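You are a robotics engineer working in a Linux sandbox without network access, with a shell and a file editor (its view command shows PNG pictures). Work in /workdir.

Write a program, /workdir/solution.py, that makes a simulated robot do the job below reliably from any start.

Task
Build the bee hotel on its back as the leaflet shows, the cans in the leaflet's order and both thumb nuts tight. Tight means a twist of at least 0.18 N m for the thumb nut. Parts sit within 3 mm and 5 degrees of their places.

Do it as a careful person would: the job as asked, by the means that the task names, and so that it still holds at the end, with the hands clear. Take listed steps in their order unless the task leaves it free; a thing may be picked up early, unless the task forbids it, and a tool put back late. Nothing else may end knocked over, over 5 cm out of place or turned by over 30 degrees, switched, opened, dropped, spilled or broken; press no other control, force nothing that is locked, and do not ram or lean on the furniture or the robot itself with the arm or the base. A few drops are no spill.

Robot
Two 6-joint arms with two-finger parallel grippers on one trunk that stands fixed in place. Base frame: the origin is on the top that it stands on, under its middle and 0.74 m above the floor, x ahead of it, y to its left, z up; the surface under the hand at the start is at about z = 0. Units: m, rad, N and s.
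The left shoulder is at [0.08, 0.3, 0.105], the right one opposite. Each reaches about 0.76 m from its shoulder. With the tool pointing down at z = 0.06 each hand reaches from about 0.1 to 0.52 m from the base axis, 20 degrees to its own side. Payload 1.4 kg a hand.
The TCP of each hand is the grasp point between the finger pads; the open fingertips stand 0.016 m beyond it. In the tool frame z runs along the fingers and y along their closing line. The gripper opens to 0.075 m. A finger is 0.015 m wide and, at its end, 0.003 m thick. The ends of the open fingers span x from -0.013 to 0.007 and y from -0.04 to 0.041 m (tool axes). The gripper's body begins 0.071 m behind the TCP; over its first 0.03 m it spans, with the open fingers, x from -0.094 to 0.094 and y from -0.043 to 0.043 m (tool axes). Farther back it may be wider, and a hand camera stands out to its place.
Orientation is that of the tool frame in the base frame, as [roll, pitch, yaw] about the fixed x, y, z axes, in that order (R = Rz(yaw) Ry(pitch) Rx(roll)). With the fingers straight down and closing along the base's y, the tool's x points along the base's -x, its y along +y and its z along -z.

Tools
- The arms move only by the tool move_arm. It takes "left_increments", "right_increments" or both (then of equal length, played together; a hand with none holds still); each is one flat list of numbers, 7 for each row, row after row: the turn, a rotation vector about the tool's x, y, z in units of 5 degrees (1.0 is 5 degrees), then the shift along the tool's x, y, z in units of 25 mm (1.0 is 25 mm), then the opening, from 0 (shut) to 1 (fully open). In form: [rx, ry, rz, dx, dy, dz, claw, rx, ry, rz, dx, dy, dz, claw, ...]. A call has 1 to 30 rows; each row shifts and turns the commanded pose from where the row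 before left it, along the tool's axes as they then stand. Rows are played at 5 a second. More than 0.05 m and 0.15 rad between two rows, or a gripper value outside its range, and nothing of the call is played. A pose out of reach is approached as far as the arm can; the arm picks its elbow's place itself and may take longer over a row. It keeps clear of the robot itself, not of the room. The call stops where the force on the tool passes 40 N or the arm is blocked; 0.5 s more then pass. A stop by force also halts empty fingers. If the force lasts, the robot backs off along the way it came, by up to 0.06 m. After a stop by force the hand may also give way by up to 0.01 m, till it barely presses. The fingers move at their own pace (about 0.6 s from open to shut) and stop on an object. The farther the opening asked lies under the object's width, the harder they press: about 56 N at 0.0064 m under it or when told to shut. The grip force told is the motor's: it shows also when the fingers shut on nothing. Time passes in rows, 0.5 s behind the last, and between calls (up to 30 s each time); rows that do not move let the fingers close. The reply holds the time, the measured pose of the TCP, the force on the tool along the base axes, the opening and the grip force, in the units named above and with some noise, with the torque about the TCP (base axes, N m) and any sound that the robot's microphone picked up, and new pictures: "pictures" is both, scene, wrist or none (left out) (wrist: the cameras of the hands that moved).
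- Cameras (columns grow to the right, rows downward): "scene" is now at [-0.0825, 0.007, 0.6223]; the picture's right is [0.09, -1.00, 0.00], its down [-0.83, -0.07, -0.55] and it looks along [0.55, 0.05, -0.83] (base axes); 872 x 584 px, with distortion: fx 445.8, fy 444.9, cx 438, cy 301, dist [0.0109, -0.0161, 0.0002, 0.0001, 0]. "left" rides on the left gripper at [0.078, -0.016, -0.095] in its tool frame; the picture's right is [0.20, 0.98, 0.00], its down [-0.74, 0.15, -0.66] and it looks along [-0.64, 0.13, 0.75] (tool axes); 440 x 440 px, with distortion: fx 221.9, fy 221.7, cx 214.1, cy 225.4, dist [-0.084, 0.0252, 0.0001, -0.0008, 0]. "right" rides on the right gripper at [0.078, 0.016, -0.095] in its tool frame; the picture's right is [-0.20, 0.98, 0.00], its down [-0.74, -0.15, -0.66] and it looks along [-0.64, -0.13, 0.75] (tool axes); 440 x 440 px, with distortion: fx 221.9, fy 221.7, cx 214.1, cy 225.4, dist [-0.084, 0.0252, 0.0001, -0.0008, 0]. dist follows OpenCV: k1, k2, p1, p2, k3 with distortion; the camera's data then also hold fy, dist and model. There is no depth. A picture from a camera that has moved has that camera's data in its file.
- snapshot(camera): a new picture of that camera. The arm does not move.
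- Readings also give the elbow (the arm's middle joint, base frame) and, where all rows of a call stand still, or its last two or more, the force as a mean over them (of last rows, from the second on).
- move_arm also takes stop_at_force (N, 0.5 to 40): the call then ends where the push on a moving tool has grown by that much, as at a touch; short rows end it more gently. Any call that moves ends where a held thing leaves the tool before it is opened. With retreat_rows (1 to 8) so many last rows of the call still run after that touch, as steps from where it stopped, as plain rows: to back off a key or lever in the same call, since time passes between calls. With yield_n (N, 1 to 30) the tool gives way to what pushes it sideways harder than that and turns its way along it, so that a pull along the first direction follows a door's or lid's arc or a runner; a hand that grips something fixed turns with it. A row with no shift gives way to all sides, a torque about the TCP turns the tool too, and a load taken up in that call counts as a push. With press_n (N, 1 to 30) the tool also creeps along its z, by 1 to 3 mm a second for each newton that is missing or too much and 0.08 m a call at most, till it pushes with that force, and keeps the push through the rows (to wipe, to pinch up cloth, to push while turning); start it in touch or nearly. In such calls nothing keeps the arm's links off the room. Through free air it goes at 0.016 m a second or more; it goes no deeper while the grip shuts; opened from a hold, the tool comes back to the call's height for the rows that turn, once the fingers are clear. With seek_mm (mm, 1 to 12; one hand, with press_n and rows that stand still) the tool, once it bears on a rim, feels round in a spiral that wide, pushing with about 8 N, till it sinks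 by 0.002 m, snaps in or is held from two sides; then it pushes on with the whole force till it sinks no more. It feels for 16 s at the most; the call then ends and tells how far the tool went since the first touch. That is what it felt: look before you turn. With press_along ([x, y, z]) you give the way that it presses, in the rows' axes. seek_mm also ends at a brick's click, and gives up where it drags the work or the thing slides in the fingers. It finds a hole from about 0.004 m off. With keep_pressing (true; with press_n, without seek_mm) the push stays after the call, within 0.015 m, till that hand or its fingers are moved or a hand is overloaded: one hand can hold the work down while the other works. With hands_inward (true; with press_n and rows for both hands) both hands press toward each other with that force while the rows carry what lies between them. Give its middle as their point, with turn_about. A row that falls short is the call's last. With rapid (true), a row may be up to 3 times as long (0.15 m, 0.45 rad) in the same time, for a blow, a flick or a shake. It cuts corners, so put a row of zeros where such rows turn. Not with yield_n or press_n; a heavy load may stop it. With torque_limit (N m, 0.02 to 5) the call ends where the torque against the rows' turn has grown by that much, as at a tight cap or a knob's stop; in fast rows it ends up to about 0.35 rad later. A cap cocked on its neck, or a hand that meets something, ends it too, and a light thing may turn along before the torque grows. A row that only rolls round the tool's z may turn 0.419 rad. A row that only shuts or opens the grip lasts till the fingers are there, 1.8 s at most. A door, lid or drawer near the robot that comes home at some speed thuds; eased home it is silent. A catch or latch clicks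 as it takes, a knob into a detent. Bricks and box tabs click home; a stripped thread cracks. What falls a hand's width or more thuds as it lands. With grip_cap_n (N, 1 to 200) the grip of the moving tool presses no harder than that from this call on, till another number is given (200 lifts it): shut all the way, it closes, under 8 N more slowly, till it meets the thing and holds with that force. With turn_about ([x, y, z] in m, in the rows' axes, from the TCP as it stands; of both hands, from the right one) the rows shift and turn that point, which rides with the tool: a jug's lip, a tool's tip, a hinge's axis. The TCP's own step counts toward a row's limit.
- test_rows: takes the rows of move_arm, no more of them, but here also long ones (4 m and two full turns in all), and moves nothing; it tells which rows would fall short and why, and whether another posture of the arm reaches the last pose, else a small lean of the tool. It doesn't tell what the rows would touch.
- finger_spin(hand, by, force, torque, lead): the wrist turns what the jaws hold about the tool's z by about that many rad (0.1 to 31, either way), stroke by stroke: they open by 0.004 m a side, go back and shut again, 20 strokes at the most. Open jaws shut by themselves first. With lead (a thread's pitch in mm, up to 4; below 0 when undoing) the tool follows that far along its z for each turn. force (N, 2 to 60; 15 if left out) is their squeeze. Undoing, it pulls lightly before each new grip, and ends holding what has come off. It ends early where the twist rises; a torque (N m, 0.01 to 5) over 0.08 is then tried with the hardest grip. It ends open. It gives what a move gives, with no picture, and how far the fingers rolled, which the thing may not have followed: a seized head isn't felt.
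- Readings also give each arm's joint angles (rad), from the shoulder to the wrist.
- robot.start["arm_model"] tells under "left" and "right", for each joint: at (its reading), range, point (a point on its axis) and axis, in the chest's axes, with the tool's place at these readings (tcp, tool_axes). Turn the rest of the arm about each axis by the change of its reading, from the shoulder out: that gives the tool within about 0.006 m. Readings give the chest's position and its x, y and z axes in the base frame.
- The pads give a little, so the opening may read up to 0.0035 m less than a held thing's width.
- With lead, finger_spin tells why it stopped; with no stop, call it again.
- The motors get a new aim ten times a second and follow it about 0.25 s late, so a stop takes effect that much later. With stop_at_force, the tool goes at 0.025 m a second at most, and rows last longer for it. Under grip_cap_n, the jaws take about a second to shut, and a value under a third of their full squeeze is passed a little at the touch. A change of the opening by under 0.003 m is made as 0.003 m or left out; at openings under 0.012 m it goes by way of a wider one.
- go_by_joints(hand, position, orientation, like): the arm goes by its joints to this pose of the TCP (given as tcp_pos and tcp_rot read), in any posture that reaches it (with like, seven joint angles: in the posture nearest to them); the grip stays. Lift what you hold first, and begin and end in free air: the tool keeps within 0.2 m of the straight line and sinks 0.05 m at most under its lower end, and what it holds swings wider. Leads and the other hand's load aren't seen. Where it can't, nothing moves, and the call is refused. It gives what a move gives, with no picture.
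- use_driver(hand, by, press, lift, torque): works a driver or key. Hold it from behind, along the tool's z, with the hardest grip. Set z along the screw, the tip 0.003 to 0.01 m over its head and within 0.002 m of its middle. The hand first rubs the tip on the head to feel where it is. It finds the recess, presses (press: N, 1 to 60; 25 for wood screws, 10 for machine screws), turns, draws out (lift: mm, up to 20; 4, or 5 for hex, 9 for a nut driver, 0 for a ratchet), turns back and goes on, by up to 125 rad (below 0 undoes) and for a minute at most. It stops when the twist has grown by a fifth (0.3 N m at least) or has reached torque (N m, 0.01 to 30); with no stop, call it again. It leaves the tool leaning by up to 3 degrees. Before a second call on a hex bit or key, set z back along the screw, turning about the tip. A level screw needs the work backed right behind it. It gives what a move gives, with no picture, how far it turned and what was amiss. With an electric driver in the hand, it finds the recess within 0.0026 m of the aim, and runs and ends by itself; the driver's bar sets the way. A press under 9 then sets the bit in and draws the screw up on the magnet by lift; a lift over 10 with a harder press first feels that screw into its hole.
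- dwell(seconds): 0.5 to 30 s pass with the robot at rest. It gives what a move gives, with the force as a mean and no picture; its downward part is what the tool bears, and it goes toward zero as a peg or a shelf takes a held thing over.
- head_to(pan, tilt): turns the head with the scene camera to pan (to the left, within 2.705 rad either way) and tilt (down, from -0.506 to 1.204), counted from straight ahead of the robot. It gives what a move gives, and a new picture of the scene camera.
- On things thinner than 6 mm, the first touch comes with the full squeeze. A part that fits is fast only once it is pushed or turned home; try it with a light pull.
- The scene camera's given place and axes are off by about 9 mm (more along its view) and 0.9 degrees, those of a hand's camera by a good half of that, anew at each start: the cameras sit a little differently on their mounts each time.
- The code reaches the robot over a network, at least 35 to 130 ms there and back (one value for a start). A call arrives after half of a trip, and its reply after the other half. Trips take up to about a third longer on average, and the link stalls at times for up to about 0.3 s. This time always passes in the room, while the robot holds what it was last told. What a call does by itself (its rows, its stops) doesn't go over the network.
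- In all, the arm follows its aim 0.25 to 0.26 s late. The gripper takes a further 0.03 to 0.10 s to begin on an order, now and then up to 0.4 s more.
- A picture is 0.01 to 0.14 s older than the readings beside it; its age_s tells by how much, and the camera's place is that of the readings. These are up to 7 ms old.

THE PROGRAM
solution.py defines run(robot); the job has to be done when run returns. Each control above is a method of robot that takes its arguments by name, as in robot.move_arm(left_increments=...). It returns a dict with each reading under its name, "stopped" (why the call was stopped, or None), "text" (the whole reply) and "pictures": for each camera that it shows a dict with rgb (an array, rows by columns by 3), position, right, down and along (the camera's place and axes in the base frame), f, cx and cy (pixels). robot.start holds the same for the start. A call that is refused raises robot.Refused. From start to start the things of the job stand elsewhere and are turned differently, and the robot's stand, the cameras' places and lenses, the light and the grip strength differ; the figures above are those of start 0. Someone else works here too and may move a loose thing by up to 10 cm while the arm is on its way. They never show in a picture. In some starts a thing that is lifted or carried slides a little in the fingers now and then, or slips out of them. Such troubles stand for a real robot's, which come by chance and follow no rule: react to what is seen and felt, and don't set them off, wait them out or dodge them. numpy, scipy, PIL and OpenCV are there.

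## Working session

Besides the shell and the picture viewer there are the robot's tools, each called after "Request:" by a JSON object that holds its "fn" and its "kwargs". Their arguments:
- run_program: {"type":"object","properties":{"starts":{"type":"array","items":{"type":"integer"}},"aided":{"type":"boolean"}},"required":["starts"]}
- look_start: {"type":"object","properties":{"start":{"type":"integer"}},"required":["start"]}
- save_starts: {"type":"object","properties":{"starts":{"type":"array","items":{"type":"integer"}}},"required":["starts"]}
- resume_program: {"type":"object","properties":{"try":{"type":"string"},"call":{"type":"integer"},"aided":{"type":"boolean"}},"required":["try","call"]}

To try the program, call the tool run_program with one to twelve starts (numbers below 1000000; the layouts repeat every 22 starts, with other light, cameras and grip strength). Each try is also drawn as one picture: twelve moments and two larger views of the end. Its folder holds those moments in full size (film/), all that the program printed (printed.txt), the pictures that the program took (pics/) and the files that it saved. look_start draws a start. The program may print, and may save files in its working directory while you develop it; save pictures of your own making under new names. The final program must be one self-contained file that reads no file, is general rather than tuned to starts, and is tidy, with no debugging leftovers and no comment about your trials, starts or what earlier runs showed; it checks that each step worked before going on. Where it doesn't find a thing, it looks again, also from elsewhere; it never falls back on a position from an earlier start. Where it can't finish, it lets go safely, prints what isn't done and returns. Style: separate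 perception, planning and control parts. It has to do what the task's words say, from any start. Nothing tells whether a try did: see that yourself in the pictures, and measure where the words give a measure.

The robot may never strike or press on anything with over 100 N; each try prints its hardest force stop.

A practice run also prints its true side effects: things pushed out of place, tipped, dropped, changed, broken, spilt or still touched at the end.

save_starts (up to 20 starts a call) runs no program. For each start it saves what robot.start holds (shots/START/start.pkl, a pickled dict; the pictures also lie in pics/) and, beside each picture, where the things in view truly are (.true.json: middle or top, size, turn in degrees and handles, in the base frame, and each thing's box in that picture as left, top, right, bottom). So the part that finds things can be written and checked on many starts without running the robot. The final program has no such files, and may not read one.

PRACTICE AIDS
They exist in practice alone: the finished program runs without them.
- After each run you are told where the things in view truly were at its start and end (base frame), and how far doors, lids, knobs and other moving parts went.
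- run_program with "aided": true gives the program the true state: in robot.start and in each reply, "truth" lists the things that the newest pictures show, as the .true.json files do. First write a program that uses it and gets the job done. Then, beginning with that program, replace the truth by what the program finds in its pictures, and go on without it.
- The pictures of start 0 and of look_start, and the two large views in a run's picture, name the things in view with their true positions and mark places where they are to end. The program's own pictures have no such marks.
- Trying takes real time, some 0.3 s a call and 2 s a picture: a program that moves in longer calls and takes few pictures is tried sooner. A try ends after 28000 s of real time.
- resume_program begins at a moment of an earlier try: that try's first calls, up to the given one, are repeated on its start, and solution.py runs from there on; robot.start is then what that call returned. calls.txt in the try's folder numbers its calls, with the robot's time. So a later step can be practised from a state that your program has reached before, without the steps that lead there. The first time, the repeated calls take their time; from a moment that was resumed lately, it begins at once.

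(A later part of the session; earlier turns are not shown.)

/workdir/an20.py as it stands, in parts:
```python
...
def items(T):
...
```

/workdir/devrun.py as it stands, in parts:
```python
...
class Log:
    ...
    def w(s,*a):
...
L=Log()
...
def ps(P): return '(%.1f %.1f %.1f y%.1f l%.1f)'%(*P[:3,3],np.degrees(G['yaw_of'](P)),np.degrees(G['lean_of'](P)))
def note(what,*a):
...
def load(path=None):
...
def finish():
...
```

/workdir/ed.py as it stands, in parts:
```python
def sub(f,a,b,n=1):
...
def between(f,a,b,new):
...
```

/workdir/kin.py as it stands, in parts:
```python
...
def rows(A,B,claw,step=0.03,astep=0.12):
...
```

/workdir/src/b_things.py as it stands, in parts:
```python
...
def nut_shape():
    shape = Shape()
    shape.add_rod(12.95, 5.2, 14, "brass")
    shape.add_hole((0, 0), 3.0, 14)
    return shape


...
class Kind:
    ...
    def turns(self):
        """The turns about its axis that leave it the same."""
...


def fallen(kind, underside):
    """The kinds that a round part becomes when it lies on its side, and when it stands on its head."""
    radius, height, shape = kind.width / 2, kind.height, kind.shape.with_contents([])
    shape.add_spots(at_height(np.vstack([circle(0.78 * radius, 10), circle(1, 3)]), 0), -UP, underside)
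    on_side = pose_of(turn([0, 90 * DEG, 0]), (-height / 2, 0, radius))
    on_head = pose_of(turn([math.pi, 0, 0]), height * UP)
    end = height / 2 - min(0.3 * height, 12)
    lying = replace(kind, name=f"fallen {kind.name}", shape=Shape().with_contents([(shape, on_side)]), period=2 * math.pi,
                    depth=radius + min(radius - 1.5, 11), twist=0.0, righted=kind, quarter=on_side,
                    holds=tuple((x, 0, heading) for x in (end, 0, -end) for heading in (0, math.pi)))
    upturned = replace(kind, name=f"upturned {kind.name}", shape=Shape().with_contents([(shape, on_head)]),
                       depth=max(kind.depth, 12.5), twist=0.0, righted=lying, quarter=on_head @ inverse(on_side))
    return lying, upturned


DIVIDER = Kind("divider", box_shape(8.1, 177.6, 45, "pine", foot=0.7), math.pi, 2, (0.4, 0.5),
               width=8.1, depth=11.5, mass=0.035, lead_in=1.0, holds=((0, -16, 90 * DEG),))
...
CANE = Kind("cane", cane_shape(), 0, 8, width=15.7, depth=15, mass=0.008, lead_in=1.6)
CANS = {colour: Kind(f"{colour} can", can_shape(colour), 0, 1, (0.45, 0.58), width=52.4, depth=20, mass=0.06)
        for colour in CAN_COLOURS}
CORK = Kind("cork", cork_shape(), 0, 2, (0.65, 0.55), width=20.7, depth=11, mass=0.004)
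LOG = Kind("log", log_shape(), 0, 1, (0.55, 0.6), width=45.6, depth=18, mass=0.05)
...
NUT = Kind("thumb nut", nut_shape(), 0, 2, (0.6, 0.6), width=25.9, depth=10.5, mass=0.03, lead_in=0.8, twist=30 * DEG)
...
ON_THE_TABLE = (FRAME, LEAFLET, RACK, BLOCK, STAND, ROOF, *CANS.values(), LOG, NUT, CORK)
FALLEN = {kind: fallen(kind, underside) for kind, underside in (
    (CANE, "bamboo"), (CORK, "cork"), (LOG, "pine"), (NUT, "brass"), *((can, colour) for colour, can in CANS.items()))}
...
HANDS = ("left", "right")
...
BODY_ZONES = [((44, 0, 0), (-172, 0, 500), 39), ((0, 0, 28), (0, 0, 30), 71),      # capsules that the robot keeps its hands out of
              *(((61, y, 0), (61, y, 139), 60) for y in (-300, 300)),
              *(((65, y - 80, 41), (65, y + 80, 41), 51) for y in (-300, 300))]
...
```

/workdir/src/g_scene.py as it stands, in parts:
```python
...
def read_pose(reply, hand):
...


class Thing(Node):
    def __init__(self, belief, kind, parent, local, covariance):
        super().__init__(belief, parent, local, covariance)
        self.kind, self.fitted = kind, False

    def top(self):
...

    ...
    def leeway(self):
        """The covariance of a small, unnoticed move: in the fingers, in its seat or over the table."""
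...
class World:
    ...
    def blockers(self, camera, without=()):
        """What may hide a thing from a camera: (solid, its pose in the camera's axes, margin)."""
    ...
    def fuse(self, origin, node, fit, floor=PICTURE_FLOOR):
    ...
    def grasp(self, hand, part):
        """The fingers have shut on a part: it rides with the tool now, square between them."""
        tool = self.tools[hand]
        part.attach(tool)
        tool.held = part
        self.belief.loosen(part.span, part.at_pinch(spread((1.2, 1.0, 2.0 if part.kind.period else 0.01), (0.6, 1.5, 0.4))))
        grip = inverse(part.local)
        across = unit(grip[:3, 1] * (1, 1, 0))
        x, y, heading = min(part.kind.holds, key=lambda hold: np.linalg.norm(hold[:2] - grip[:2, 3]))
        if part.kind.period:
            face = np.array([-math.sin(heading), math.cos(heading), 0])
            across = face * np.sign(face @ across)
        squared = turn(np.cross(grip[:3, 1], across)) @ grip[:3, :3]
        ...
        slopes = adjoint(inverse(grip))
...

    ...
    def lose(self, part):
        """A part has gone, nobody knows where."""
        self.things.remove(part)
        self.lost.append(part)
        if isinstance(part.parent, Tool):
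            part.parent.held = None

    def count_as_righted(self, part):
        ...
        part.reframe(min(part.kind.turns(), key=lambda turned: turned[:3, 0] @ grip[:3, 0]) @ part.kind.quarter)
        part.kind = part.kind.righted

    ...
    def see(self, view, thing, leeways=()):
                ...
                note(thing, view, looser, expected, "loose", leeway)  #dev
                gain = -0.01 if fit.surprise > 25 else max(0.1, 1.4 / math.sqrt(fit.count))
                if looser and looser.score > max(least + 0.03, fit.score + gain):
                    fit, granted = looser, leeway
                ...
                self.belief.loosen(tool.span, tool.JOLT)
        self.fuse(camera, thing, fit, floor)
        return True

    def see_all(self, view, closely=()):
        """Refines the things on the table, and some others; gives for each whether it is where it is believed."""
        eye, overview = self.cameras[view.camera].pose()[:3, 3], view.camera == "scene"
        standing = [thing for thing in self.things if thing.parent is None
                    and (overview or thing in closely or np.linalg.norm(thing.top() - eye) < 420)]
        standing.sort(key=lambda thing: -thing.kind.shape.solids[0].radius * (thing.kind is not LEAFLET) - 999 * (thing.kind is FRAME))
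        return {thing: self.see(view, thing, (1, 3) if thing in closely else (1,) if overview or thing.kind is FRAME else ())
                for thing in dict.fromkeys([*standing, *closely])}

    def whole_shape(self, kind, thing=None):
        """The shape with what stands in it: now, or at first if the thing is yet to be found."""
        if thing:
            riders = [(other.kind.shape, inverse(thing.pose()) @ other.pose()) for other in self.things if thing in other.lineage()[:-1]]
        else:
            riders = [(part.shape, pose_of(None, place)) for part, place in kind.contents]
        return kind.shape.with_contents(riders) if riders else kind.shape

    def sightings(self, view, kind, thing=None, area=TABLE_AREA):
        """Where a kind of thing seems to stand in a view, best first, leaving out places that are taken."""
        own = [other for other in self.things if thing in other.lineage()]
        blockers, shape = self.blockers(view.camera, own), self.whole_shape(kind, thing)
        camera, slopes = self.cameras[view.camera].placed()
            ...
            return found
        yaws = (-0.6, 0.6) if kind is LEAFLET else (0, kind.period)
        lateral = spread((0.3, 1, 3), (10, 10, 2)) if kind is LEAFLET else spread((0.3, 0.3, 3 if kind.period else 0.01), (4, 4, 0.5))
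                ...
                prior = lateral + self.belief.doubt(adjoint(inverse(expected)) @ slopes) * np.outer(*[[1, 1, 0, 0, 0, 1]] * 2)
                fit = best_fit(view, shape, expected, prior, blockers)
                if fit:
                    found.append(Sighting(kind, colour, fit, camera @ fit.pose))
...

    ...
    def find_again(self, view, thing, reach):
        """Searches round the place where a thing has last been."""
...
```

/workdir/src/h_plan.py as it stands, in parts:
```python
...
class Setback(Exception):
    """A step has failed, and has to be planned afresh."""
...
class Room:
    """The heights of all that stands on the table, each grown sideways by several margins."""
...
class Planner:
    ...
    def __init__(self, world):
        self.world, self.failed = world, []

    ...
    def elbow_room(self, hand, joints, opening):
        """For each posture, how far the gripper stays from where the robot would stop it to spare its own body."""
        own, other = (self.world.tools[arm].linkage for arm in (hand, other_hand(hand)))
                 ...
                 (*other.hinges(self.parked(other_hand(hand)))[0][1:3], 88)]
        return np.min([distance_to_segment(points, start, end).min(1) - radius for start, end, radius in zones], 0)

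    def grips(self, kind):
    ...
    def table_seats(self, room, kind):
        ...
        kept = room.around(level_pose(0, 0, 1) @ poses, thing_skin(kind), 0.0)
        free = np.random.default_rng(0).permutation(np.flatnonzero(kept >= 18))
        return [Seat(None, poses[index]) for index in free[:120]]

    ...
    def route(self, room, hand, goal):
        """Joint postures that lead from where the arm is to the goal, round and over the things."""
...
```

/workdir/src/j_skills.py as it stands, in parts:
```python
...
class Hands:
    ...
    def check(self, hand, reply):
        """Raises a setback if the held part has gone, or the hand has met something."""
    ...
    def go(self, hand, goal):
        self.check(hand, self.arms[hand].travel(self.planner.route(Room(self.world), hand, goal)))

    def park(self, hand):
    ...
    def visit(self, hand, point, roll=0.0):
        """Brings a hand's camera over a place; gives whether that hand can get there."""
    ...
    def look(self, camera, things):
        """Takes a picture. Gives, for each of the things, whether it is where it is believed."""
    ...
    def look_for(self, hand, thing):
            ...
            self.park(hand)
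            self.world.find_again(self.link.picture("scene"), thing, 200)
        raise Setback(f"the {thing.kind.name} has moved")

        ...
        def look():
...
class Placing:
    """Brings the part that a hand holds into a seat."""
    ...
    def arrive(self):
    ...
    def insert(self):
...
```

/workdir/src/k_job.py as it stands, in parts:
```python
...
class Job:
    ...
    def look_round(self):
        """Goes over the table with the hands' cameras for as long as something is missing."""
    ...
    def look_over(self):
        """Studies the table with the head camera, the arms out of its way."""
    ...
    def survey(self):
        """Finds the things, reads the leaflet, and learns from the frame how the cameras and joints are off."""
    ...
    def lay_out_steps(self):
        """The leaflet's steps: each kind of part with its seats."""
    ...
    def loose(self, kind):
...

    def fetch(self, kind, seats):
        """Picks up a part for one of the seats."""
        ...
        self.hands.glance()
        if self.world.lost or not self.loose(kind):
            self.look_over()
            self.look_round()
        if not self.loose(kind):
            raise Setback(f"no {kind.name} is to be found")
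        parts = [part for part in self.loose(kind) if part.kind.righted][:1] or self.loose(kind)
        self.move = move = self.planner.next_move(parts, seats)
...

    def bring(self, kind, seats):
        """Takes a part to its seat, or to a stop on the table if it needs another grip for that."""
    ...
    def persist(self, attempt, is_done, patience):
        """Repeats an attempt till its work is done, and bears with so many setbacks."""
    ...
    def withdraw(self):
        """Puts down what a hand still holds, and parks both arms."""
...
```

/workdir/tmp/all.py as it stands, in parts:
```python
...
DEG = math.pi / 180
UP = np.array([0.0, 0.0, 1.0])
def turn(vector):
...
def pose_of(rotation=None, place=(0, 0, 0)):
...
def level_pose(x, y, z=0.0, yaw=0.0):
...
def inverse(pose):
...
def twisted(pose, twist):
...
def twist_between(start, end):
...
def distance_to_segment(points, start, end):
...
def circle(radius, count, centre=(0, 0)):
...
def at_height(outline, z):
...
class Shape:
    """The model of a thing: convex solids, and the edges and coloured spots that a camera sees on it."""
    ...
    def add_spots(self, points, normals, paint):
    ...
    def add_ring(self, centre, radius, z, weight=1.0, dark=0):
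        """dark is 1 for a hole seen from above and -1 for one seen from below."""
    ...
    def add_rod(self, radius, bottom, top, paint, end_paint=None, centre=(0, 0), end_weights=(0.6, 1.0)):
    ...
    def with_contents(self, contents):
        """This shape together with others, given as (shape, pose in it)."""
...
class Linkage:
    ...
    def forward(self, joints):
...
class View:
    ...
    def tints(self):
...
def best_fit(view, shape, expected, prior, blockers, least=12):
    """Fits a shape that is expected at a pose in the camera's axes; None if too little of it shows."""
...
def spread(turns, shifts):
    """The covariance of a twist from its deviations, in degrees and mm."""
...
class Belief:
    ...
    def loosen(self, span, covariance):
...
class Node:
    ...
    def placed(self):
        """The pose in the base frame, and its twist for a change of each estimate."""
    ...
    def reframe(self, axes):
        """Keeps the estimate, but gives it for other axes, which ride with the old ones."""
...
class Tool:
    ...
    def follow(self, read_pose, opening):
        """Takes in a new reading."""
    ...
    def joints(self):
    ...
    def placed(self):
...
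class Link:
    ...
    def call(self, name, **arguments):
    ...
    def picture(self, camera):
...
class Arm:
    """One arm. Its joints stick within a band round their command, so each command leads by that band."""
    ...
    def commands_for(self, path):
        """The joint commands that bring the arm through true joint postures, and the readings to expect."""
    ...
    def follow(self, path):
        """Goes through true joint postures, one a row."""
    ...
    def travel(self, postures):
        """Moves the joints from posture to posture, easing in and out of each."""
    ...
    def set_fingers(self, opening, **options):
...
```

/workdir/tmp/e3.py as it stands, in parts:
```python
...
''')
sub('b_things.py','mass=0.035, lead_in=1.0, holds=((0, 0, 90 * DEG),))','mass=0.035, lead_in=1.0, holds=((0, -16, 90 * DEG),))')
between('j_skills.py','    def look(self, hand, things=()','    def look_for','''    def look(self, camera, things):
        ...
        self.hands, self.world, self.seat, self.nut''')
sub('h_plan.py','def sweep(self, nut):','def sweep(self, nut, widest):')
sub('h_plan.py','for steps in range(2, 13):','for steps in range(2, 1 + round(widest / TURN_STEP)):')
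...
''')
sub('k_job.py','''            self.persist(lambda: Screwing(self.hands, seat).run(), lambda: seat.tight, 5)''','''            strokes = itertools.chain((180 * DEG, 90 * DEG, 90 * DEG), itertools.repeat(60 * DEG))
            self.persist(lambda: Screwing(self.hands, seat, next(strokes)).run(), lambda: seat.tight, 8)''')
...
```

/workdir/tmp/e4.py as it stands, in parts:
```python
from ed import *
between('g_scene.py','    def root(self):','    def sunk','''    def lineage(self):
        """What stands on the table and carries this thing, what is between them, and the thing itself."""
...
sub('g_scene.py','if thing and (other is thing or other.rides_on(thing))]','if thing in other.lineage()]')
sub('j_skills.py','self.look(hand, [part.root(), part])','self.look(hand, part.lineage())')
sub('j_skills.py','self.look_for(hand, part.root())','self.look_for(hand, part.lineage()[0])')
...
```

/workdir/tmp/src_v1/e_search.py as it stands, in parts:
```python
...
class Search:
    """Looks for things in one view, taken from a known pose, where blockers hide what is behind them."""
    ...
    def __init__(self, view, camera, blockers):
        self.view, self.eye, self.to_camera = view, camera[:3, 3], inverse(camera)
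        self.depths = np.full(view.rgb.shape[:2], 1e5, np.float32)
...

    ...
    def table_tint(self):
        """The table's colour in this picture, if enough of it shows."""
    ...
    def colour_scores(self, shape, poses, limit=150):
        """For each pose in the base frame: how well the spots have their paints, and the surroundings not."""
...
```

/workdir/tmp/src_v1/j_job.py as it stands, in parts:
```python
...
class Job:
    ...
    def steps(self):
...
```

```bash
cd /workdir; cat > tmp/e1.py <<'E'
from ed import sub, between
sub('b_things.py','''    shape.add_rod(12.95, 5.2, 14, "brass")
''','''    shape.add_rod(12.95, 3.5, 14, "brass", end_weights=(0.6, 0))
    shape.add_rod(8, 0, 3.5, None, end_weights=(0.6, 0))
    shape.add_ring((0, 0), 12.1, 14)
    shape.add_ring((0, 0), 3.0, 0, dark=-1)
''')
between('b_things.py','def fallen(kind','DIVIDER = Kind','''def fallen(kind, underside=None):
    """What a round part becomes on its side and, if the paint of its underside tells that from its top, on its head."""
    radius, height, shape = kind.width / 2, kind.height, kind.shape.with_contents([])
    if underside:
        shape.add_spots(at_height(np.vstack([circle(0.78 * radius, 10), circle(1, 3)]), 0), -UP, underside)
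    on_side = pose_of(turn([0, 90 * DEG, 0]), (-height / 2, 0, radius))
    on_head = pose_of(turn([math.pi, 0, 0]), height * UP)
    ends = (height / 2 - min(0.3 * height, 12)) * np.array([1, 0, -1])
    lying = replace(kind, name=f"fallen {kind.name}", shape=Shape().with_contents([(shape, on_side)]), twist=0.0,
                    period=2 * math.pi if underside else math.pi, depth=radius + min(radius - 1.5, 11),
                    holds=tuple(itertools.product(ends, [0], (0, math.pi))), righted=kind, quarter=on_side)
    upturned = replace(kind, name=f"upturned {kind.name}", shape=Shape().with_contents([(shape, on_head)]), twist=0.0,
                       depth=max(kind.depth, 12.5), holds=((0, 0, 0), (0, 0, math.pi)),
                       righted=lying, quarter=on_head @ inverse(on_side))
    return (lying, upturned) if underside else (lying,)


''')
between('b_things.py','FALLEN = {','\n\n# ====','''FALLEN = {CANE: fallen(CANE), LOG: fallen(LOG), CORK: fallen(CORK, "cork"), NUT: fallen(NUT, "brass"),
          **{can: fallen(can, colour) for colour, can in CANS.items()}}
''')
between('g_scene.py','        grip = inverse(part.local)\n        part.reframe','        part.kind = part.kind.righted','''        options, fingers = part.kind.turns() @ part.kind.quarter, part.local[2, :3]
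        part.reframe(options[np.argmin(options[:, :3, 2] @ fingers)])
''')
sub('g_scene.py','self.kind, self.fitted = kind, False','self.kind, self.fitted, self.has_fallen = kind, False, False')
sub('g_scene.py','''        self.lost.append(part)
''','''        self.lost.append(part)
        part.has_fallen = True
''')
sub('g_scene.py','''                gain = -0.01 if fit.surprise > 25 else max(0.1, 1.4 / math.sqrt(fit.count))
''','''                gain = max(0.1, 1.4 / math.sqrt(fit.count)) if thing.parent or fit.score >= least else 0.1
''')
sub('g_scene.py','fit.score + gain):','fit.score + (gain if fit.surprise < 25 else -0.01)):')
sub('g_scene.py','''        self.fuse(camera, thing, fit, floor)
        return True
''','''        self.fuse(camera, thing, fit, floor)
        return not (tool and thing.has_fallen and not thing.parent and self.turn_round(view, thing))

    def turn_round(self, view, part):
        """Swaps the ends of a part on the table if the view shows it the other way round; gives whether it does."""
        forms = [part.kind.upright, *FALLEN.get(part.kind.upright, ())]
        search = self.search_in(view, [part]) if len(forms) == 3 else None
        if not search:
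            return False
        other, half_turn = forms[2 - forms.index(part.kind)], level_pose(0, 0, 0, math.pi)
        camera, merits = self.cameras[view.camera].pose(), []
        for kind, pose in ((part.kind, part.pose()), (other, part.pose() @ half_turn)):
            fit = best_fit(view, kind.shape, inverse(camera) @ pose, spread(0.3, (1.5, 1.5, 0.5)), search.blockers, 30)
            merits += [fit.score + search.colour_scores(kind.shape, camera @ fit.pose[None])[0] if fit else math.nan]
        note("ends", part.kind.name, *merits)  #dev
        if merits[1] > merits[0] + 0.1:
            part.reframe(half_turn)
            part.kind = other
            self.belief.loosen(part.span, 0.2 * part.leeway())
        return merits[1] > merits[0] + 0.1
''')
between('g_scene.py','        blockers, shape = self.blockers(view.camera, own)','        yaws = (-0.6','''        search, shape, found = self.search_in(view, own), self.whole_shape(kind, thing), []
        if not search:
            return found
        camera, slopes = self.cameras[view.camera].placed()
''')
sub('g_scene.py','fit = best_fit(view, shape, expected, prior, blockers)\n                if fit:','fit = best_fit(view, shape, expected, prior, search.blockers)\n                if fit:')
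sub('g_scene.py','''    def sightings(self''','''    def search_in(self, view, without):
        """A search by colours, if this or an earlier picture of its camera has shown the table's colour."""
        search = Search(view, self.cameras[view.camera].pose(), self.blockers(view.camera, without))
        if view.table_tint is None:
            tint = search.table_tint()
            view.table_tint = self.tints[view.camera] = self.tints.get(view.camera) if tint is None else np.float32(tint)
        return None if view.table_tint is None else search

    def sightings(self''')
sub('e_search.py','self.view, self.eye, self.to_camera = view, camera[:3, 3], inverse(camera)','self.view, self.eye, self.to_camera, self.blockers = view, camera[:3, 3], inverse(camera), blockers')
sub('h_plan.py','''        return np.min([distance_to_segment(points, start, end).min(1) - radius for start, end, radius in zones], 0)
''','''        gaps = [distance_to_segment(points, start, end).min(1) - radius for start, end, radius in zones]
        gaps += [distance_to_segment(pivots[:, 3:], start, end).min(1) - radius - 45 for start, end, radius in BODY_ZONES]
        return np.min(gaps, 0)
''')
sub('h_plan.py','how far the gripper stays from where the robot would stop it','how far gripper and wrist stay from where the robot would stop them')
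sub('h_plan.py','self.world, self.failed = world, []','self.world, self.failed, self.dice = world, [], np.random.default_rng(0)')
sub('h_plan.py','free = np.random.default_rng(0).permutation','free = self.dice.permutation')
sub('j_skills.py','''        self.check(hand, self.arms[hand].travel(self.planner.route(Room(self.world), hand, goal)))
''','''        arm, start = self.arms[hand], self.world.tools[hand].joints()
        self.check(hand, arm.travel(self.planner.route(Room(self.world), hand, goal)))
        if np.abs(arm.tool.joints() - goal).max() > 0.15:
            self.check(hand, arm.travel(self.planner.route(Room(self.world), hand, start)))
            raise Setback(f"the {hand} arm does not get there that way")
''')
sub('j_skills.py','''            self.world.find_again(self.link.picture("scene"), thing, 200)
''','''            if not self.world.find_again(self.link.picture("scene"), thing, 200) and thing.kind.width:
                self.world.lose(thing)
''')
sub('k_job.py','''        if self.world.lost or not self.loose(kind):
            self.look_over()
            self.look_round()
        if not self.loose(kind):
            raise Setback(f"no {kind.name} is to be found")
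''','''        if self.world.lost or not self.loose(kind):
            self.search()
        if self.world.lost or not self.loose(kind):
            raise Setback(f"a {(self.world.lost[0].kind.upright if self.world.lost else kind).name} is not to be found")
''')
sub('k_job.py','''    def fetch(self''','''    def search(self):
        """Looks all over the table for what is missing, and then closely at the parts that had fallen."""
        lost = list(self.world.lost)
        self.look_over()
        self.look_round()
        for part in lost:
            for hand, roll in itertools.product(HANDS, (-0.9, 0.9)):
                if part in self.world.things and self.hands.visit(hand, part.top(), roll):
                    self.hands.look(hand, [part])

    def fetch(self''')
E
PYTHONPATH=. python3 tmp/e1.py; cat >> devrun.py <<'E'
def droppy(m,chance,seed=0,most=99):
    "lets go of parts during their carry, to practise the recovery; chance: kind name -> probability"
    rng=np.random.default_rng(seed); arrive,follow=m.Placing.arrive,m.Arm.follow; st={'armed':False,'n':0}
    def arr(s):
        st['armed']=bool(s.seat.owner) and st['n']<most and rng.random()<chance.get(s.kind.name,0)*(0.15 if s.part.has_fallen else 1)
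        try: arrive(s)
        finally: st['armed']=False
    def fol(s,path):
        if not(st['armed'] and s.tool.held and len(path)>3): return follow(s,path)
        st['armed']=False; st['n']+=1; k=int(rng.integers(1,min(len(path)-1,14))); poses=s.tool.linkage.forward(s.commands_for(np.array(path[:k+2]))[0]); rows=[]
        for i,pose in enumerate(poses):
            parts=m.math.ceil(max(1e-9,*np.linalg.norm(m.twist_between(s.command,pose).reshape(2,3),axis=1)/(0.14,45)))
            for left in range(parts,0,-1):
                step=m.twist_between(s.command,pose)/left; s.command=m.twisted(s.command,step)
                rows+=[*(step[:3]/(5*m.DEG)),*(step[3:]/25),0 if i<k else min(1,(s.tool.held.kind.width+8)/75)]
        r=s.link.call('move_arm',**{s.hand+'_increments':[float(x) for x in rows[:210]]})[0]; s.command=m.read_pose(r,s.hand) if r['stopped'] or len(rows)>210 else s.command
        L.w('SETBACK dropped on purpose',s.tool.held.kind.name,ps(s.tool.held.pose())); s.link.call('dwell',seconds=1.0)
        return s.set_fingers(0)
    m.Placing.arrive,m.Arm.follow=arr,fol
E
cat > solution.py <<'E'
import sys; sys.path.insert(0,'/workdir')
import devrun, traceback, numpy as np
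def run(robot):
    m=devrun.load(); L=devrun.L
    try:
        job=m.Job(robot); w=job.world; job.survey(); job.lay_out_steps()
        devrun.droppy(m,{k.name:1 for k in m.FALLEN},int(robot.start['left_tcp_pos'][0]*1e6))
        for kind,seats in [job.steps[i] for i in (3,4,5,6,7)]:
            try: job.persist(lambda: job.bring(kind,[s for s in seats if not s.part]),lambda: any(s.part for s in seats),3)
            except m.Stuck as e:
                L.w('SETBACK stuck',e); w.lost.clear(); m.ON_THE_TABLE=tuple(k for k in m.ON_THE_TABLE if k is not kind); job.withdraw()
    except Exception: print(traceback.format_exc(-3,False)[-700:])
    devrun.finish()
E
```

```text
(no output)
```

Request:
{"fn": "run_program", "kwargs": {"starts": [13,15,1,2]}}

```text
start 13: the program ran to its end; ended at 937 s after 569 calls; force stops 0; side effects: none; picture: runs/032_start13/film.png
truly, at the start (base frame, m): bee hotel frame middle [0.381, -0.013, 0.039], turned -92.0 degrees; divider board middle [0.431, 0.205, 0.031], turned -76.0 degrees; divider board middle [0.481, 0.217, 0.031], turned -76.0 degrees; cane block middle [0.322, 0.198, 0.031], turned -93.0 degrees; bamboo cane middle [0.271, -0.178, 0.042], turned -97.0 degrees; bamboo cane middle [0.312, -0.184, 0.042], turned -97.0 degrees; bamboo cane middle [0.265, -0.222, 0.042], turned -97.0 degrees; bamboo cane middle [0.307, -0.227, 0.042], turned -97.0 degrees; bamboo cane middle [0.26, -0.266, 0.042], turned -97.0 degrees; bamboo cane middle [0.302, -0.271, 0.042], turned -97.0 degrees; bamboo cane middle [0.255, -0.31, 0.042], turned -97.0 degrees; bamboo cane middle [0.296, -0.315, 0.042], turned -97.0 degrees; nesting can middle [0.127, 0.208, 0.036], turned -143.0 degrees; nesting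 can middle [0.194, 0.324, 0.036], turned 142.0 degrees; nesting can middle [0.166, 0.11, 0.036], turned 18.0 degrees; drilled log middle [0.15, -0.424, 0.027], turned 88.0 degrees
truly, at the end (base frame, m): bee hotel frame middle [0.381, -0.013, 0.039], turned -92.0 degrees; divider board middle [0.431, 0.205, 0.031], turned -76.0 degrees; divider board middle [0.481, 0.217, 0.031], turned -76.0 degrees; cane block middle [0.327, 0.198, 0.031], turned -93.0 degrees; bamboo cane middle [0.272, -0.179, 0.042], turned -97.0 degrees; bamboo cane middle [0.313, -0.184, 0.042], turned -97.0 degrees; bamboo cane middle [0.266, -0.222, 0.042], turned -97.0 degrees; bamboo cane middle [0.308, -0.228, 0.042], turned -97.0 degrees; bamboo cane middle [0.26, -0.266, 0.042], turned -97.0 degrees; bamboo cane middle [0.302, -0.271, 0.042], turned -97.0 degrees; bamboo cane middle [0.255, -0.31, 0.042], turned -97.0 degrees; bamboo cane middle [0.297, -0.315, 0.042], turned -97.0 degrees; nesting can middle [0.296, 0.045, 0.046], turned 24.0 degrees; nesting can middle [0.294, -0.009, 0.046], turned 95.0 degrees; nesting can middle [0.225, 0.257, 0.036], turned -59.0 degrees; drilled log middle [0.427, -0.015, 0.053], turned -119.0 degrees
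Trying again: the blue can has slipped out.
Trying again: the yellow can has slipped out.
Trying again: the red can has slipped out.
Trying again: the fallen red can has moved.
Trying again: the cork has slipped out.
Trying again: the fingers do not get down beside the fallen cork.
Trying again: the log has slipped out.
calls 565 clock 937.0 real 929 cpu 128

start 15: the program ran to its end; ended at 819 s after 521 calls; force stops 0; side effects: none; picture: runs/032_start15/film.png
truly, at the start (base frame, m): bee hotel frame middle [0.379, 0.211, 0.039], turned -96.0 degrees; divider board middle [0.446, 0.451, 0.031], turned -89.0 degrees; divider board middle [0.498, 0.452, 0.031], turned -89.0 degrees; cane block middle [0.322, 0.45, 0.031], turned -54.0 degrees; bamboo cane middle [0.266, 0.039, 0.042], turned -87.0 degrees; bamboo cane middle [0.308, 0.041, 0.042], turned -87.0 degrees; bamboo cane middle [0.268, -0.005, 0.042], turned -87.0 degrees; bamboo cane middle [0.31, -0.003, 0.042], turned -87.0 degrees; bamboo cane middle [0.271, -0.049, 0.042], turned -87.0 degrees; bamboo cane middle [0.313, -0.047, 0.042], turned -87.0 degrees; bamboo cane middle [0.274, -0.093, 0.042], turned -87.0 degrees; bamboo cane middle [0.316, -0.091, 0.042], turned -87.0 degrees; nesting can middle [0.148, 0.197, 0.036], turned 122.0 degrees; nesting can middle [0.328, 0.64, 0.036], turned -157.0 degrees; nesting can middle [0.077, 0.478, 0.036], turned -83.0 degrees; drilled log middle [0.229, -0.213, 0.027], turned -156.0 degrees
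truly, at the end (base frame, m): bee hotel frame middle [0.379, 0.211, 0.039], turned -96.0 degrees; divider board middle [0.446, 0.451, 0.031], turned -89.0 degrees; divider board middle [0.498, 0.452, 0.031], turned -89.0 degrees; cane block middle [0.322, 0.45, 0.031], turned -54.0 degrees; bamboo cane middle [0.266, 0.039, 0.042], turned -87.0 degrees; bamboo cane middle [0.308, 0.041, 0.042], turned -87.0 degrees; bamboo cane middle [0.268, -0.005, 0.042], turned -87.0 degrees; bamboo cane middle [0.31, -0.003, 0.042], turned -87.0 degrees; bamboo cane middle [0.271, -0.049, 0.042], turned -87.0 degrees; bamboo cane middle [0.313, -0.047, 0.042], turned -87.0 degrees; bamboo cane middle [0.274, -0.093, 0.042], turned -87.0 degrees; bamboo cane middle [0.316, -0.091, 0.042], turned -87.0 degrees; nesting can middle [0.297, 0.276, 0.046], turned -48.0 degrees; nesting can middle [0.292, 0.221, 0.046], turned 105.0 degrees; nesting can middle [0.286, 0.165, 0.046], turned 167.0 degrees; drilled log middle [0.425, 0.206, 0.053], turned -142.0 degrees
Trying again: the blue can has slipped out.
Trying again: the yellow can has slipped out.
Trying again: the red can has slipped out.
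Trying again: the cork has slipped out.
Trying again: the cork has moved.
Trying again: the log has slipped out.
calls 521 clock 819.1 real 827 cpu 111

start 1: the program ran to its end; ended at 709 s after 384 calls; force stops 0; side effects: none; picture: runs/032_start1/film.png
truly, at the start (base frame, m): bee hotel frame middle [0.384, 0.003, 0.039], turned -90.0 degrees; divider board middle [0.439, 0.261, 0.031], turned -77.0 degrees; divider board middle [0.49, 0.272, 0.031], turned -77.0 degrees; cane block middle [0.337, 0.219, 0.031], turned 111.0 degrees; bamboo cane middle [0.303, -0.155, 0.042], turned -96.0 degrees; bamboo cane middle [0.345, -0.159, 0.042], turned -96.0 degrees; bamboo cane middle [0.299, -0.199, 0.042], turned -96.0 degrees; bamboo cane middle [0.34, -0.203, 0.042], turned -96.0 degrees; bamboo cane middle [0.294, -0.242, 0.042], turned -96.0 degrees; bamboo cane middle [0.336, -0.247, 0.042], turned -96.0 degrees; bamboo cane middle [0.29, -0.286, 0.042], turned -96.0 degrees; bamboo cane middle [0.332, -0.29, 0.042], turned -96.0 degrees; nesting can middle [0.167, 0.122, 0.036], turned -86.0 degrees; nesting can middle [0.27, 0.385, 0.036], turned 106.0 degrees; nesting can middle [0.076, 0.139, 0.036], turned -121.0 degrees; drilled log middle [0.307, -0.418, 0.027], turned -72.0 degrees
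truly, at the end (base frame, m): bee hotel frame middle [0.384, 0.003, 0.039], turned -91.0 degrees; divider board middle [0.44, 0.262, 0.031], turned -78.0 degrees; divider board middle [0.49, 0.272, 0.031], turned -78.0 degrees; cane block middle [0.337, 0.219, 0.031], turned 112.0 degrees; bamboo cane middle [0.303, -0.155, 0.042], turned -96.0 degrees; bamboo cane middle [0.345, -0.159, 0.042], turned -96.0 degrees; bamboo cane middle [0.299, -0.199, 0.042], turned -96.0 degrees; bamboo cane middle [0.34, -0.203, 0.042], turned -96.0 degrees; bamboo cane middle [0.294, -0.242, 0.042], turned -96.0 degrees; bamboo cane middle [0.336, -0.247, 0.042], turned -96.0 degrees; bamboo cane middle [0.29, -0.286, 0.042], turned -96.0 degrees; bamboo cane middle [0.332, -0.29, 0.042], turned -96.0 degrees; nesting can middle [0.248, 0.243, 0.026], turned -110.0 degrees; nesting can middle [0.297, 0.003, 0.046], turned -14.0 degrees; nesting can middle [0.296, -0.054, 0.046], turned 13.0 degrees; drilled log middle [0.432, 0.002, 0.053], turned 8.0 degrees
Trying again: the blue can has slipped out.
Trying again: the fallen blue can has moved.
Trying again: the yellow can has slipped out.
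Trying again: the red can has slipped out.
Trying again: the cork has moved.
Trying again: no hand can bring the fallen cork to its place.
Trying again: the log has slipped out.
calls 384 clock 709.1 real 665 cpu 91

start 2: the program ran to its end; ended at 803 s after 489 calls; force stops 0; side effects: none; picture: runs/032_start2/film.png
truly, at the start (base frame, m): bee hotel frame middle [0.366, 0.11, 0.039], turned -94.0 degrees; divider board middle [0.436, 0.325, 0.031], turned -91.0 degrees; divider board middle [0.488, 0.324, 0.031], turned -91.0 degrees; cane block middle [0.368, 0.334, 0.031], turned -91.0 degrees; bamboo cane middle [0.323, -0.045, 0.042], turned -108.0 degrees; bamboo cane middle [0.363, -0.058, 0.042], turned -108.0 degrees; bamboo cane middle [0.31, -0.087, 0.042], turned -108.0 degrees; bamboo cane middle [0.35, -0.099, 0.042], turned -108.0 degrees; bamboo cane middle [0.296, -0.129, 0.042], turned -108.0 degrees; bamboo cane middle [0.336, -0.141, 0.042], turned -108.0 degrees; bamboo cane middle [0.283, -0.171, 0.042], turned -108.0 degrees; bamboo cane middle [0.323, -0.183, 0.042], turned -108.0 degrees; nesting can middle [0.241, 0.351, 0.036], turned -135.0 degrees; nesting can middle [0.372, 0.497, 0.036], turned 53.0 degrees; nesting can middle [0.214, 0.524, 0.036], turned 158.0 degrees; drilled log middle [0.389, -0.308, 0.027], turned 128.0 degrees
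truly, at the end (base frame, m): bee hotel frame middle [0.366, 0.11, 0.039], turned -94.0 degrees; divider board middle [0.436, 0.325, 0.031], turned -91.0 degrees; divider board middle [0.488, 0.324, 0.031], turned -91.0 degrees; cane block middle [0.368, 0.334, 0.031], turned -91.0 degrees; bamboo cane middle [0.323, -0.044, 0.042], turned -105.0 degrees; bamboo cane middle [0.363, -0.058, 0.042], turned -108.0 degrees; bamboo cane middle [0.31, -0.087, 0.042], turned -107.0 degrees; bamboo cane middle [0.35, -0.099, 0.042], turned -108.0 degrees; bamboo cane middle [0.296, -0.129, 0.042], turned -108.0 degrees; bamboo cane middle [0.336, -0.141, 0.042], turned -108.0 degrees; bamboo cane middle [0.283, -0.171, 0.042], turned -108.0 degrees; bamboo cane middle [0.323, -0.183, 0.042], turned -108.0 degrees; nesting can middle [0.189, -0.199, 0.026], turned -150.0 degrees; nesting can middle [0.191, 0.239, 0.026], turned 153.0 degrees; nesting can middle [0.276, 0.06, 0.046], turned -131.0 degrees; drilled log middle [0.412, 0.108, 0.053], turned 53.0 degrees
Trying again: the blue can has moved.
Trying again: the blue can has slipped out.
Trying again: the yellow can has slipped out.
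Trying again: the fallen yellow can has moved.
Trying again: the red can has slipped out.
Trying again: the cork has slipped out.
Trying again: the fallen cork has moved.
Trying again: the log has slipped out.
calls 489 clock 802.3 real 827 cpu 144
```

```bash
cd /workdir; for r in 032_start13 032_start15 032_start1 032_start2; do echo; echo == $r; python3 lg.py $r -s | sed 's/SETBACK the [a-z ]* has slipped out//; s/SETBACK dropped on purpose/DROP/; s/call dwell[^}]*}//g' | cut -c1-330; done
```

```text
== 032_start13
survey ['blue', 'yellow', 'red'] [] 
62 blue can left 3.13 DROP blue can (159.0 195.9 51.6 y-18.8 l3.2)  
96 fallen blue can right 16.28 relay D-0.3 T 
125 fallen blue can right 9.03 D-1.0 T[0.0 -0.0 -0.3 3.1 1.0 -0.0] 
149 blue can right 2.37 D-0.4 TT 
177 yellow can left 3.47 DROP yellow can (204.3 319.6 46.0 y-4.5 l0.3)  
211 yellow can left 3.40 D-0.2 TT 
241 red can right 2.39 DROP red can (283.1 -76.2 109.6 y-17.9 l0.1)  
278 fallen red can left 9.61 relay D0.8 F[0.0 0.0 -179.4 1.4 -0.1 -0.1] 
305 fallen red can right 6.07 SETBACK the fallen red can has moved 
314 fallen red can left 5.16 B16.4/16.4 B16.7/16.7 B15.1/15.1 B14.6/14.6 B12.6/12.6 B11.7/11.7 B11.6/11.6 B10.8/10.8 B11.3/11.3 B9.2/9.2 SETBACK the red can does not go in SETBACK stuck the red can does not go in D-0.8 T[-0.0 0.0 0.3 4.0 -2.4 -0.0] 
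395 cork right 2.72 DROP cork (163.1 -224.7 97.4 y4.6 l8.6)  
428 fallen cork right 20.81 relay OOR ref OOR ref OOR ref OOR SETBACK the fingers do not get down beside the fallen cork 
439 fallen cork right 26.11 relay OOR ref OOR SETBACK the fingers do not get down beside the fallen cork SETBACK stuck the fingers do not get down beside the fallen cork 
450 log right 2.82 DROP log (197.3 -442.7 29.3 y32.7 l4.0)  
492 fallen log right 9.18 relay D0.4 T 
514 fallen log right 6.16 D0.2 T[0.0 -0.0 0.1 6.3 0.0 -0.0] 
538 log left 2.81 D-0.1 TT

== 032_start15
survey ['blue', 'yellow', 'red'] [] 
37 blue can left 2.46 DROP blue can (174.8 204.8 71.5 y-3.3 l1.7)  
71 fallen blue can right 8.58 relay D0.6 T 
92 fallen blue can right 6.54 D-0.9 T 
121 blue can left 2.59 D0.0 TT 
153 yellow can left 2.24 DROP yellow can (357.0 582.4 45.5 y-17.8 l0.4)  
179 yellow can left 2.79 D-0.6 TT 
209 red can left 2.08 DROP red can (132.7 486.4 57.7 y-25.9 l1.7)  
239 fallen red can left 8.67 relay D-2.0 T[-0.0 0.0 0.1 -3.1 -1.3 -0.1] 
262 fallen red can right 6.53 D-2.4 T[0.0 -0.0 -0.1 2.5 0.5 -0.0] 
293 red can left 2.58 D-0.1 TT 
324 cork right 3.56 DROP cork (441.4 -179.3 37.9 y6.5 l0.3)  
359 fallen cork right 10.67 relay D0.2 T[-0.0 0.0 -0.1 0.5 -4.5 0.0] 
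381 fallen cork right 6.35 D-0.3 F[-0.0 -0.0 179.9 5.2 -0.9 -0.0] 
407 upturned cork right 8.99 SETBACK the cork has moved 
413 cork left 1.94 DROP cork (400.8 -45.1 77.0 y16.2 l0.8)  SETBACK stuck the cork has slipped out 
433 log left 3.44 call move_arm {'left_increments': 8} {'heard': 'thud'} [1.7, -2.4, 1.2] [0.04, 0.02, 0.04] 0.0543 DROP log (308.3 -154.1 106.8 y9.4 l5.5)  
467 fallen log right 5.27 D-0.1 T[0.0 -0.0 0.1 6.6 -1.0 -0.1] 
492 log left 2.50 D-0.2 TT

== 032_start1
survey ['blue', 'yellow', 'red'] [] 
24 blue can left 2.07 DROP blue can (203.3 94.1 71.0 y8.6 l0.2)  
58 fallen blue can right 13.56 relay SETBACK the fallen blue can has moved 
66 fallen blue can left 13.79 relay SETBACK the fallen blue can has moved SETBACK stuck the fallen blue can has moved 
77 yellow can left 2.09 DROP yellow can (358.6 230.7 102.2 y-28.4 l3.5)  
107 yellow can left 4.06 D0.3 TT 
135 red can right 2.40 call move_arm {'right_increments': 10} {'heard': 'thud'} [2.4, 1.8, 1.7] [-0.02, 0.0, 0.0] 0.0603 DROP red can (211.7 26.6 108.9 y-17.1 l0.4)  
171 fallen red can left 8.19 relay D-2.0 T 
196 fallen red can right 6.64 D-1.9 T 
222 red can right 3.06 D0.0 TT 
252 cork right 0.65 SETBACK the cork has moved SETBACK no hand can bring the fallen cork to its place SETBACK no hand can bring the fallen cork to its place SETBACK stuck no hand can bring the fallen cork to its place 
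283 log right 2.72 DROP log (442.3 -285.8 72.5 y32.4 l2.5)  
313 fallen log right 8.91 relay D0.9 T[0.0 -0.0 -0.6 -4.7 -0.6 0.0] 
335 fallen log left 5.30 D-1.8 T 
360 log left 2.81 D-0.7 TT

== 032_start2
survey ['blue', 'yellow', 'red'] [] 
24 blue can left 2.00 SETBACK the blue can has moved 
30 blue can left 2.64 DROP blue can (268.1 403.5 68.0 y-7.9 l0.9)  
54 fallen blue can left 12.22 relay D-1.6 T[0.0 0.0 -0.4 -3.2 1.6 -0.1] 
78 fallen blue can right 6.49 SETBACK the fallen blue can has moved SETBACK stuck the fallen blue can has moved 
89 yellow can left 2.00 DROP yellow can (376.3 501.1 94.9 y-0.2 l8.5)  
114 fallen yellow can left 11.40 relay D-0.6 T 
135 fallen yellow can left 6.12 SETBACK the fallen yellow can has moved 
141 fallen yellow can left 9.95 relay SETBACK the fallen yellow can has moved SETBACK stuck the fallen yellow can has moved 
147 red can left 2.09 call move_arm {'left_increments': 10} {'heard': 'thud'} [-1.2, -1.0, -1.5] [0.0, -0.01, 0.04] 0.0604 DROP red can (240.5 465.1 103.7 y-14.4 l1.2)  
171 fallen red can left 8.87 relay D-0.2 T[0.0 -0.0 -0.1 -3.2 0.2 -0.1] 
193 fallen red can right 8.86 D-0.4 T[-0.0 0.0 0.0 -1.0 -5.7 -0.0] 
219 red can right 2.36 D-0.7 TT 
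246 cork left 0.09 call move_arm {'left_increments': 11} {'heard': 'thud'} [-1.7, 2.4, -2.2] [-0.03, -0.02, -0.03] 0.0284 DROP cork (271.2 36.5 109.5 y23.1 l1.7)  
284 fallen cork left 7.63 SETBACK the fallen cork has moved 
332 fallen cork right 11.18 relay D1.5 T[-0.0 0.0 -0.0 -6.3 -0.5 0.0] 
354 fallen cork right 7.04 D-0.1 F[0.0 -0.0 -179.8 1.1 0.5 -0.0] 
377 upturned cork right 7.49 SETBACK the cork has moved SETBACK stuck the cork has moved 
385 log right 4.25 DROP log (460.9 2.4 108.3 y31.3 l3.8)  
415 fallen log left 10.87 relay D-0.8 T 
440 fallen log left 7.01 D-7.5 T[-0.0 -0.0 -0.0 -2.1 2.7 -0.1] 
464 log left 2.09 D-1.0 TT[0.8 -0.1 0.0 0.9 -0.5 -2.9]
```

```bash
cd /workdir; for r in 032_start13 032_start15 032_start1 032_start2; do echo; echo == $r; grep -E " ends |adopt (fallen|upturned)|has moved" runs/$r/log.txt | awk '{$2="";print}' | sed 's/ends fallen/L/; s/ends upturned/U/; s/ends //; s/SETBACK the.*/MOVED/; s/ can//;s/adopt fallen/\nADOPT/;s/merit/m/' | tr '\n' ';' | sed 's/;ADOPT/\nADOPT/g; s/  */ /g'; done
```

```text
== 032_start13
81 
ADOPT blue (187.4 183.9 0.0 y-40.5 l0.0) m 0.20;88 L blue 1.49 1.41;90 L blue 1.41 1.40;94 L blue 1.44 1.34;96 L blue 1.58 1.38;99 L blue 1.47 1.19;104 L blue 1.54 0.95;124 L blue 1.61 1.24;128 L blue 1.62 0.87;130 L blue 1.56 0.77;148 blue 1.17 0.49;152 blue 1.59 0.92;154 blue 1.59 1.01;203 yellow 1.68 1.14;205 yellow 1.68 1.17;209 yellow 1.62 1.25;211 yellow 1.41 1.15;216 yellow 1.59 1.00;218 yellow 1.57 1.01;264 
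ADOPT red (79.3 -63.1 0.0 y143.7 l0.0) m 0.34;269 L red 1.48 1.41;271 L red 1.36 1.28;276 L red 1.34 1.29;278 L red 1.46 0.83;284 L red 1.45 1.47;288 L red 1.42 1.42;304 L red 1.59 1.75;311 L red 0.71 1.62;312 
ADOPT red (169.4 40.9 0.0 y90.1 l0.0) m 0.41;312 MOVED;320 L red 1.29 0.97;322 L red 1.24 0.92;393 red 1.20 0.73;412 
ADOPT cork (179.5 -204.6 0.0 y-140.0 l0.0) m 0.22;419 L cork 1.46 1.49;421 L cork 1.47 1.54;426 L cork 1.40 1.46;428 L cork 1.30 1.43;431 L cork 1.46 1.36;433 L cork 1.49 1.35;441 L cork 1.47 1.38;444 L cork 1.50 1.37;487 
ADOPT log (213.7 -476.1 0.0 y140.0 l0.0) m 0.48;505 L cork 1.45 1.35;507 L cork 1.45 1.31;513 L cork 1.46 1.37;517 L cork 1.52 1.52;519 L cork 1.52 1.49;524 L cork 1.37 1.38;551 L cork nan nan;
== 032_start15
55 
ADOPT blue (159.9 142.4 0.0 y-31.4 l0.0) m 0.16;62 L blue 1.41 1.34;64 L blue 1.59 0.85;69 L blue 1.74 1.05;71 L blue 1.61 1.28;74 L blue 1.47 1.30;76 L blue 1.49 1.25;91 L blue 1.45 1.28;95 L blue 1.62 0.97;97 L blue 1.53 0.89;120 blue 1.30 0.74;127 blue 1.53 0.79;129 blue 1.46 0.85;177 yellow 1.56 1.20;179 yellow 1.26 0.80;182 yellow 1.50 0.94;184 yellow 1.40 0.91;235 
ADOPT red (142.7 547.7 0.0 y57.8 l0.0) m 0.59;237 L red 1.31 0.73;239 L red 1.34 1.30;242 L red 1.48 1.17;244 L red 1.50 1.20;261 L red 1.70 1.36;268 L red 1.48 0.97;270 L red 1.38 0.85;292 red 1.17 0.91;299 red 1.56 0.99;301 red 1.58 1.01;344 
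ADOPT cork (456.6 -243.6 0.0 y-36.0 l0.0) m 0.32;351 L cork 1.57 1.34;353 L cork 1.68 1.35;357 L cork 1.56 1.22;359 L cork 1.49 1.53;362 L cork 1.60 1.45;364 L cork 1.57 1.46;380 L cork 1.60 1.45;384 L cork 1.65 1.60;386 L cork 1.56 1.58;406 cork 1.22 1.33;410 U cork 1.25 1.36;411 MOVED;452 
ADOPT log (248.7 -294.7 0.0 y126.3 l0.0) m 0.38;483 cork 1.33 1.37;491 cork 1.24 1.29;498 cork 1.42 1.29;501 cork 1.31 1.24;506 cork 1.37 1.32;
== 032_start1
42 
ADOPT blue (199.3 96.0 0.0 y-17.9 l0.0) m 0.26;49 L blue 1.56 1.48;51 L blue 1.49 0.85;56 L blue 1.30 0.96;58 L blue 1.54 1.44;61 L blue 1.48 1.49;63 L blue 1.47 1.58;64 
ADOPT blue (198.7 97.2 0.0 y161.6 l0.0) m 0.36;64 MOVED;72 L blue 0.97 1.71;73 
ADOPT blue (203.2 93.2 0.0 y-18.5 l0.0) m 0.57;73 MOVED;73 SETBACK stuck the fallen blue has moved;99 L blue nan 1.31;99 yellow 1.46 1.18;101 yellow 1.29 1.00;105 yellow 1.33 1.00;107 yellow 1.51 1.07;112 yellow 1.47 0.94;114 yellow 1.46 1.02;140 L blue 1.26 0.76;142 L blue 1.18 0.78;147 L blue 1.19 0.79;151 
ADOPT blue (246.8 240.2 0.0 y-20.8 l0.0) m 0.29;155 
ADOPT red (177.9 82.3 0.0 y-101.4 l0.0) m 0.22;162 L blue nan nan;162 L red 1.48 0.85;164 L blue 1.34 0.86;169 L blue 1.29 1.26;169 L red 1.73 1.25;171 L red 1.42 1.03;177 L red 1.72 1.54;179 L red 1.76 1.48;195 L red 1.65 1.46;202 L blue 1.32 1.21;202 L red 1.60 1.08;204 L blue 1.48 1.38;204 L red 1.52 1.01;209 L blue nan nan;221 red 1.13 0.65;226 red 1.65 1.13;228 red 1.72 1.13;237 L blue 1.43 1.33;239 L blue 1.45 1.37;251 L blue 1.32 1.27;255 L blue 1.20 nan;260 MOVED;265 
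ADOPT cork (59.6 -33.3 0.0 y-71.5 l0.0) m 0.29;270 L cork 1.38 1.21;277 L cork 1.34 1.31;279 L cork 1.54 1.42;300 
ADOPT log (462.8 -333.3 0.0 y157.1 l0.0) m 0.25;325 L blue nan nan;327 L blue 1.45 nan;334 L blue 1.38 1.24;349 L cork 1.10 1.04;352 L cork 1.05 1.00;363 L cork 1.26 1.17;365 L cork 1.23 1.07;370 L cork 1.25 1.12;
== 032_start2
28 MOVED;46 
ADOPT blue (303.7 446.7 0.0 y31.3 l0.0) m 0.50;52 L blue 1.40 0.95;54 L blue 1.58 1.30;57 L blue 1.73 0.82;59 L blue 1.73 0.79;77 L blue 1.67 0.77;83 L blue 1.61 1.69;85 L blue 1.67 1.82;86 
ADOPT blue (191.9 -196.7 0.0 y120.5 l0.0) m 0.72;86 MOVED;86 SETBACK stuck the fallen blue has moved;106 
ADOPT yellow (430.4 539.7 0.0 y33.7 l0.0) m 0.55;112 L yellow 1.58 0.84;114 L yellow 1.67 0.88;117 L yellow 1.74 1.08;119 L yellow 1.75 0.98;134 L yellow 1.49 0.93;138 L yellow 1.57 1.71;139 
ADOPT yellow (189.0 239.8 0.0 y-120.4 l0.0) m 0.48;139 MOVED;143 L yellow 1.43 1.56;144 
ADOPT yellow (190.0 239.7 0.0 y60.2 l0.0) m 0.48;144 MOVED;144 SETBACK stuck the fallen yellow has moved;163 
ADOPT red (275.5 555.8 0.0 y60.3 l0.0) m 0.33;169 L red 1.08 0.87;171 L red nan 1.31;174 L red 1.46 1.02;176 L red 1.49 0.95;184 L yellow 1.09 0.76;186 L yellow 1.06 0.69;192 L yellow 1.26 0.96;192 L red 1.58 0.87;198 L yellow 1.42 0.98;198 L red 1.57 0.95;200 L yellow 1.36 0.84;200 L red 1.38 0.94;218 red 1.16 0.73;222 L yellow 1.68 0.92;222 red 1.53 1.03;224 L yellow 1.68 0.81;224 red 1.50 1.08;229 L yellow 1.21 0.71;231 L yellow 1.66 0.77;233 L yellow 1.67 0.77;245 L yellow 1.70 0.76;279 
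ADOPT cork (202.2 688.0 0.0 y-178.3 l0.0) m 0.16;291 MOVED;320 L yellow 1.35 1.38;320 
ADOPT cork (170.8 13.8 0.0 y-142.5 l0.0) m 0.33;323 L cork 1.50 1.41;325 L blue 0.73 1.65;325 L yellow 1.30 0.64;325 L cork 1.50 1.51;330 L blue 1.26 0.61;330 L yellow nan nan;330 L cork 1.48 1.50;332 L yellow nan nan;332 L cork 1.36 1.37;335 L yellow 1.71 0.64;335 L cork 1.51 1.45;337 L yellow 1.70 0.59;337 L cork 1.53 1.49;342 L yellow 1.74 0.64;353 L cork 1.53 1.50;357 L cork 1.55 1.58;359 L cork 1.65 1.54;366 L blue 1.65 0.85;368 L blue 1.57 0.76;376 L blue 1.67 0.86;376 cork 1.36 1.53;380 L blue 1.69 0.87;380 U cork 1.43 1.67;381 MOVED;381 SETBACK stuck the cork has moved;402 
ADOPT log (513.1 35.4 0.0 y154.8 l0.0) m 0.16;430 L yellow 1.55 0.60;432 L yellow 1.54 0.59;439 L yellow 1.57 0.61;439 cork 1.17 1.29;443 L yellow 1.49 0.54;443 U cork nan 1.12;445 L yellow 1.63 0.64;445 U cork nan nan;450 L yellow 1.68 0.60;450 U cork nan nan;453 L yellow 1.63 0.77;455 L yellow 1.65 0.75;463 L yellow 1.55 0.82;467 L blue 1.71 0.72;474 L blue 1.55 0.81;
```

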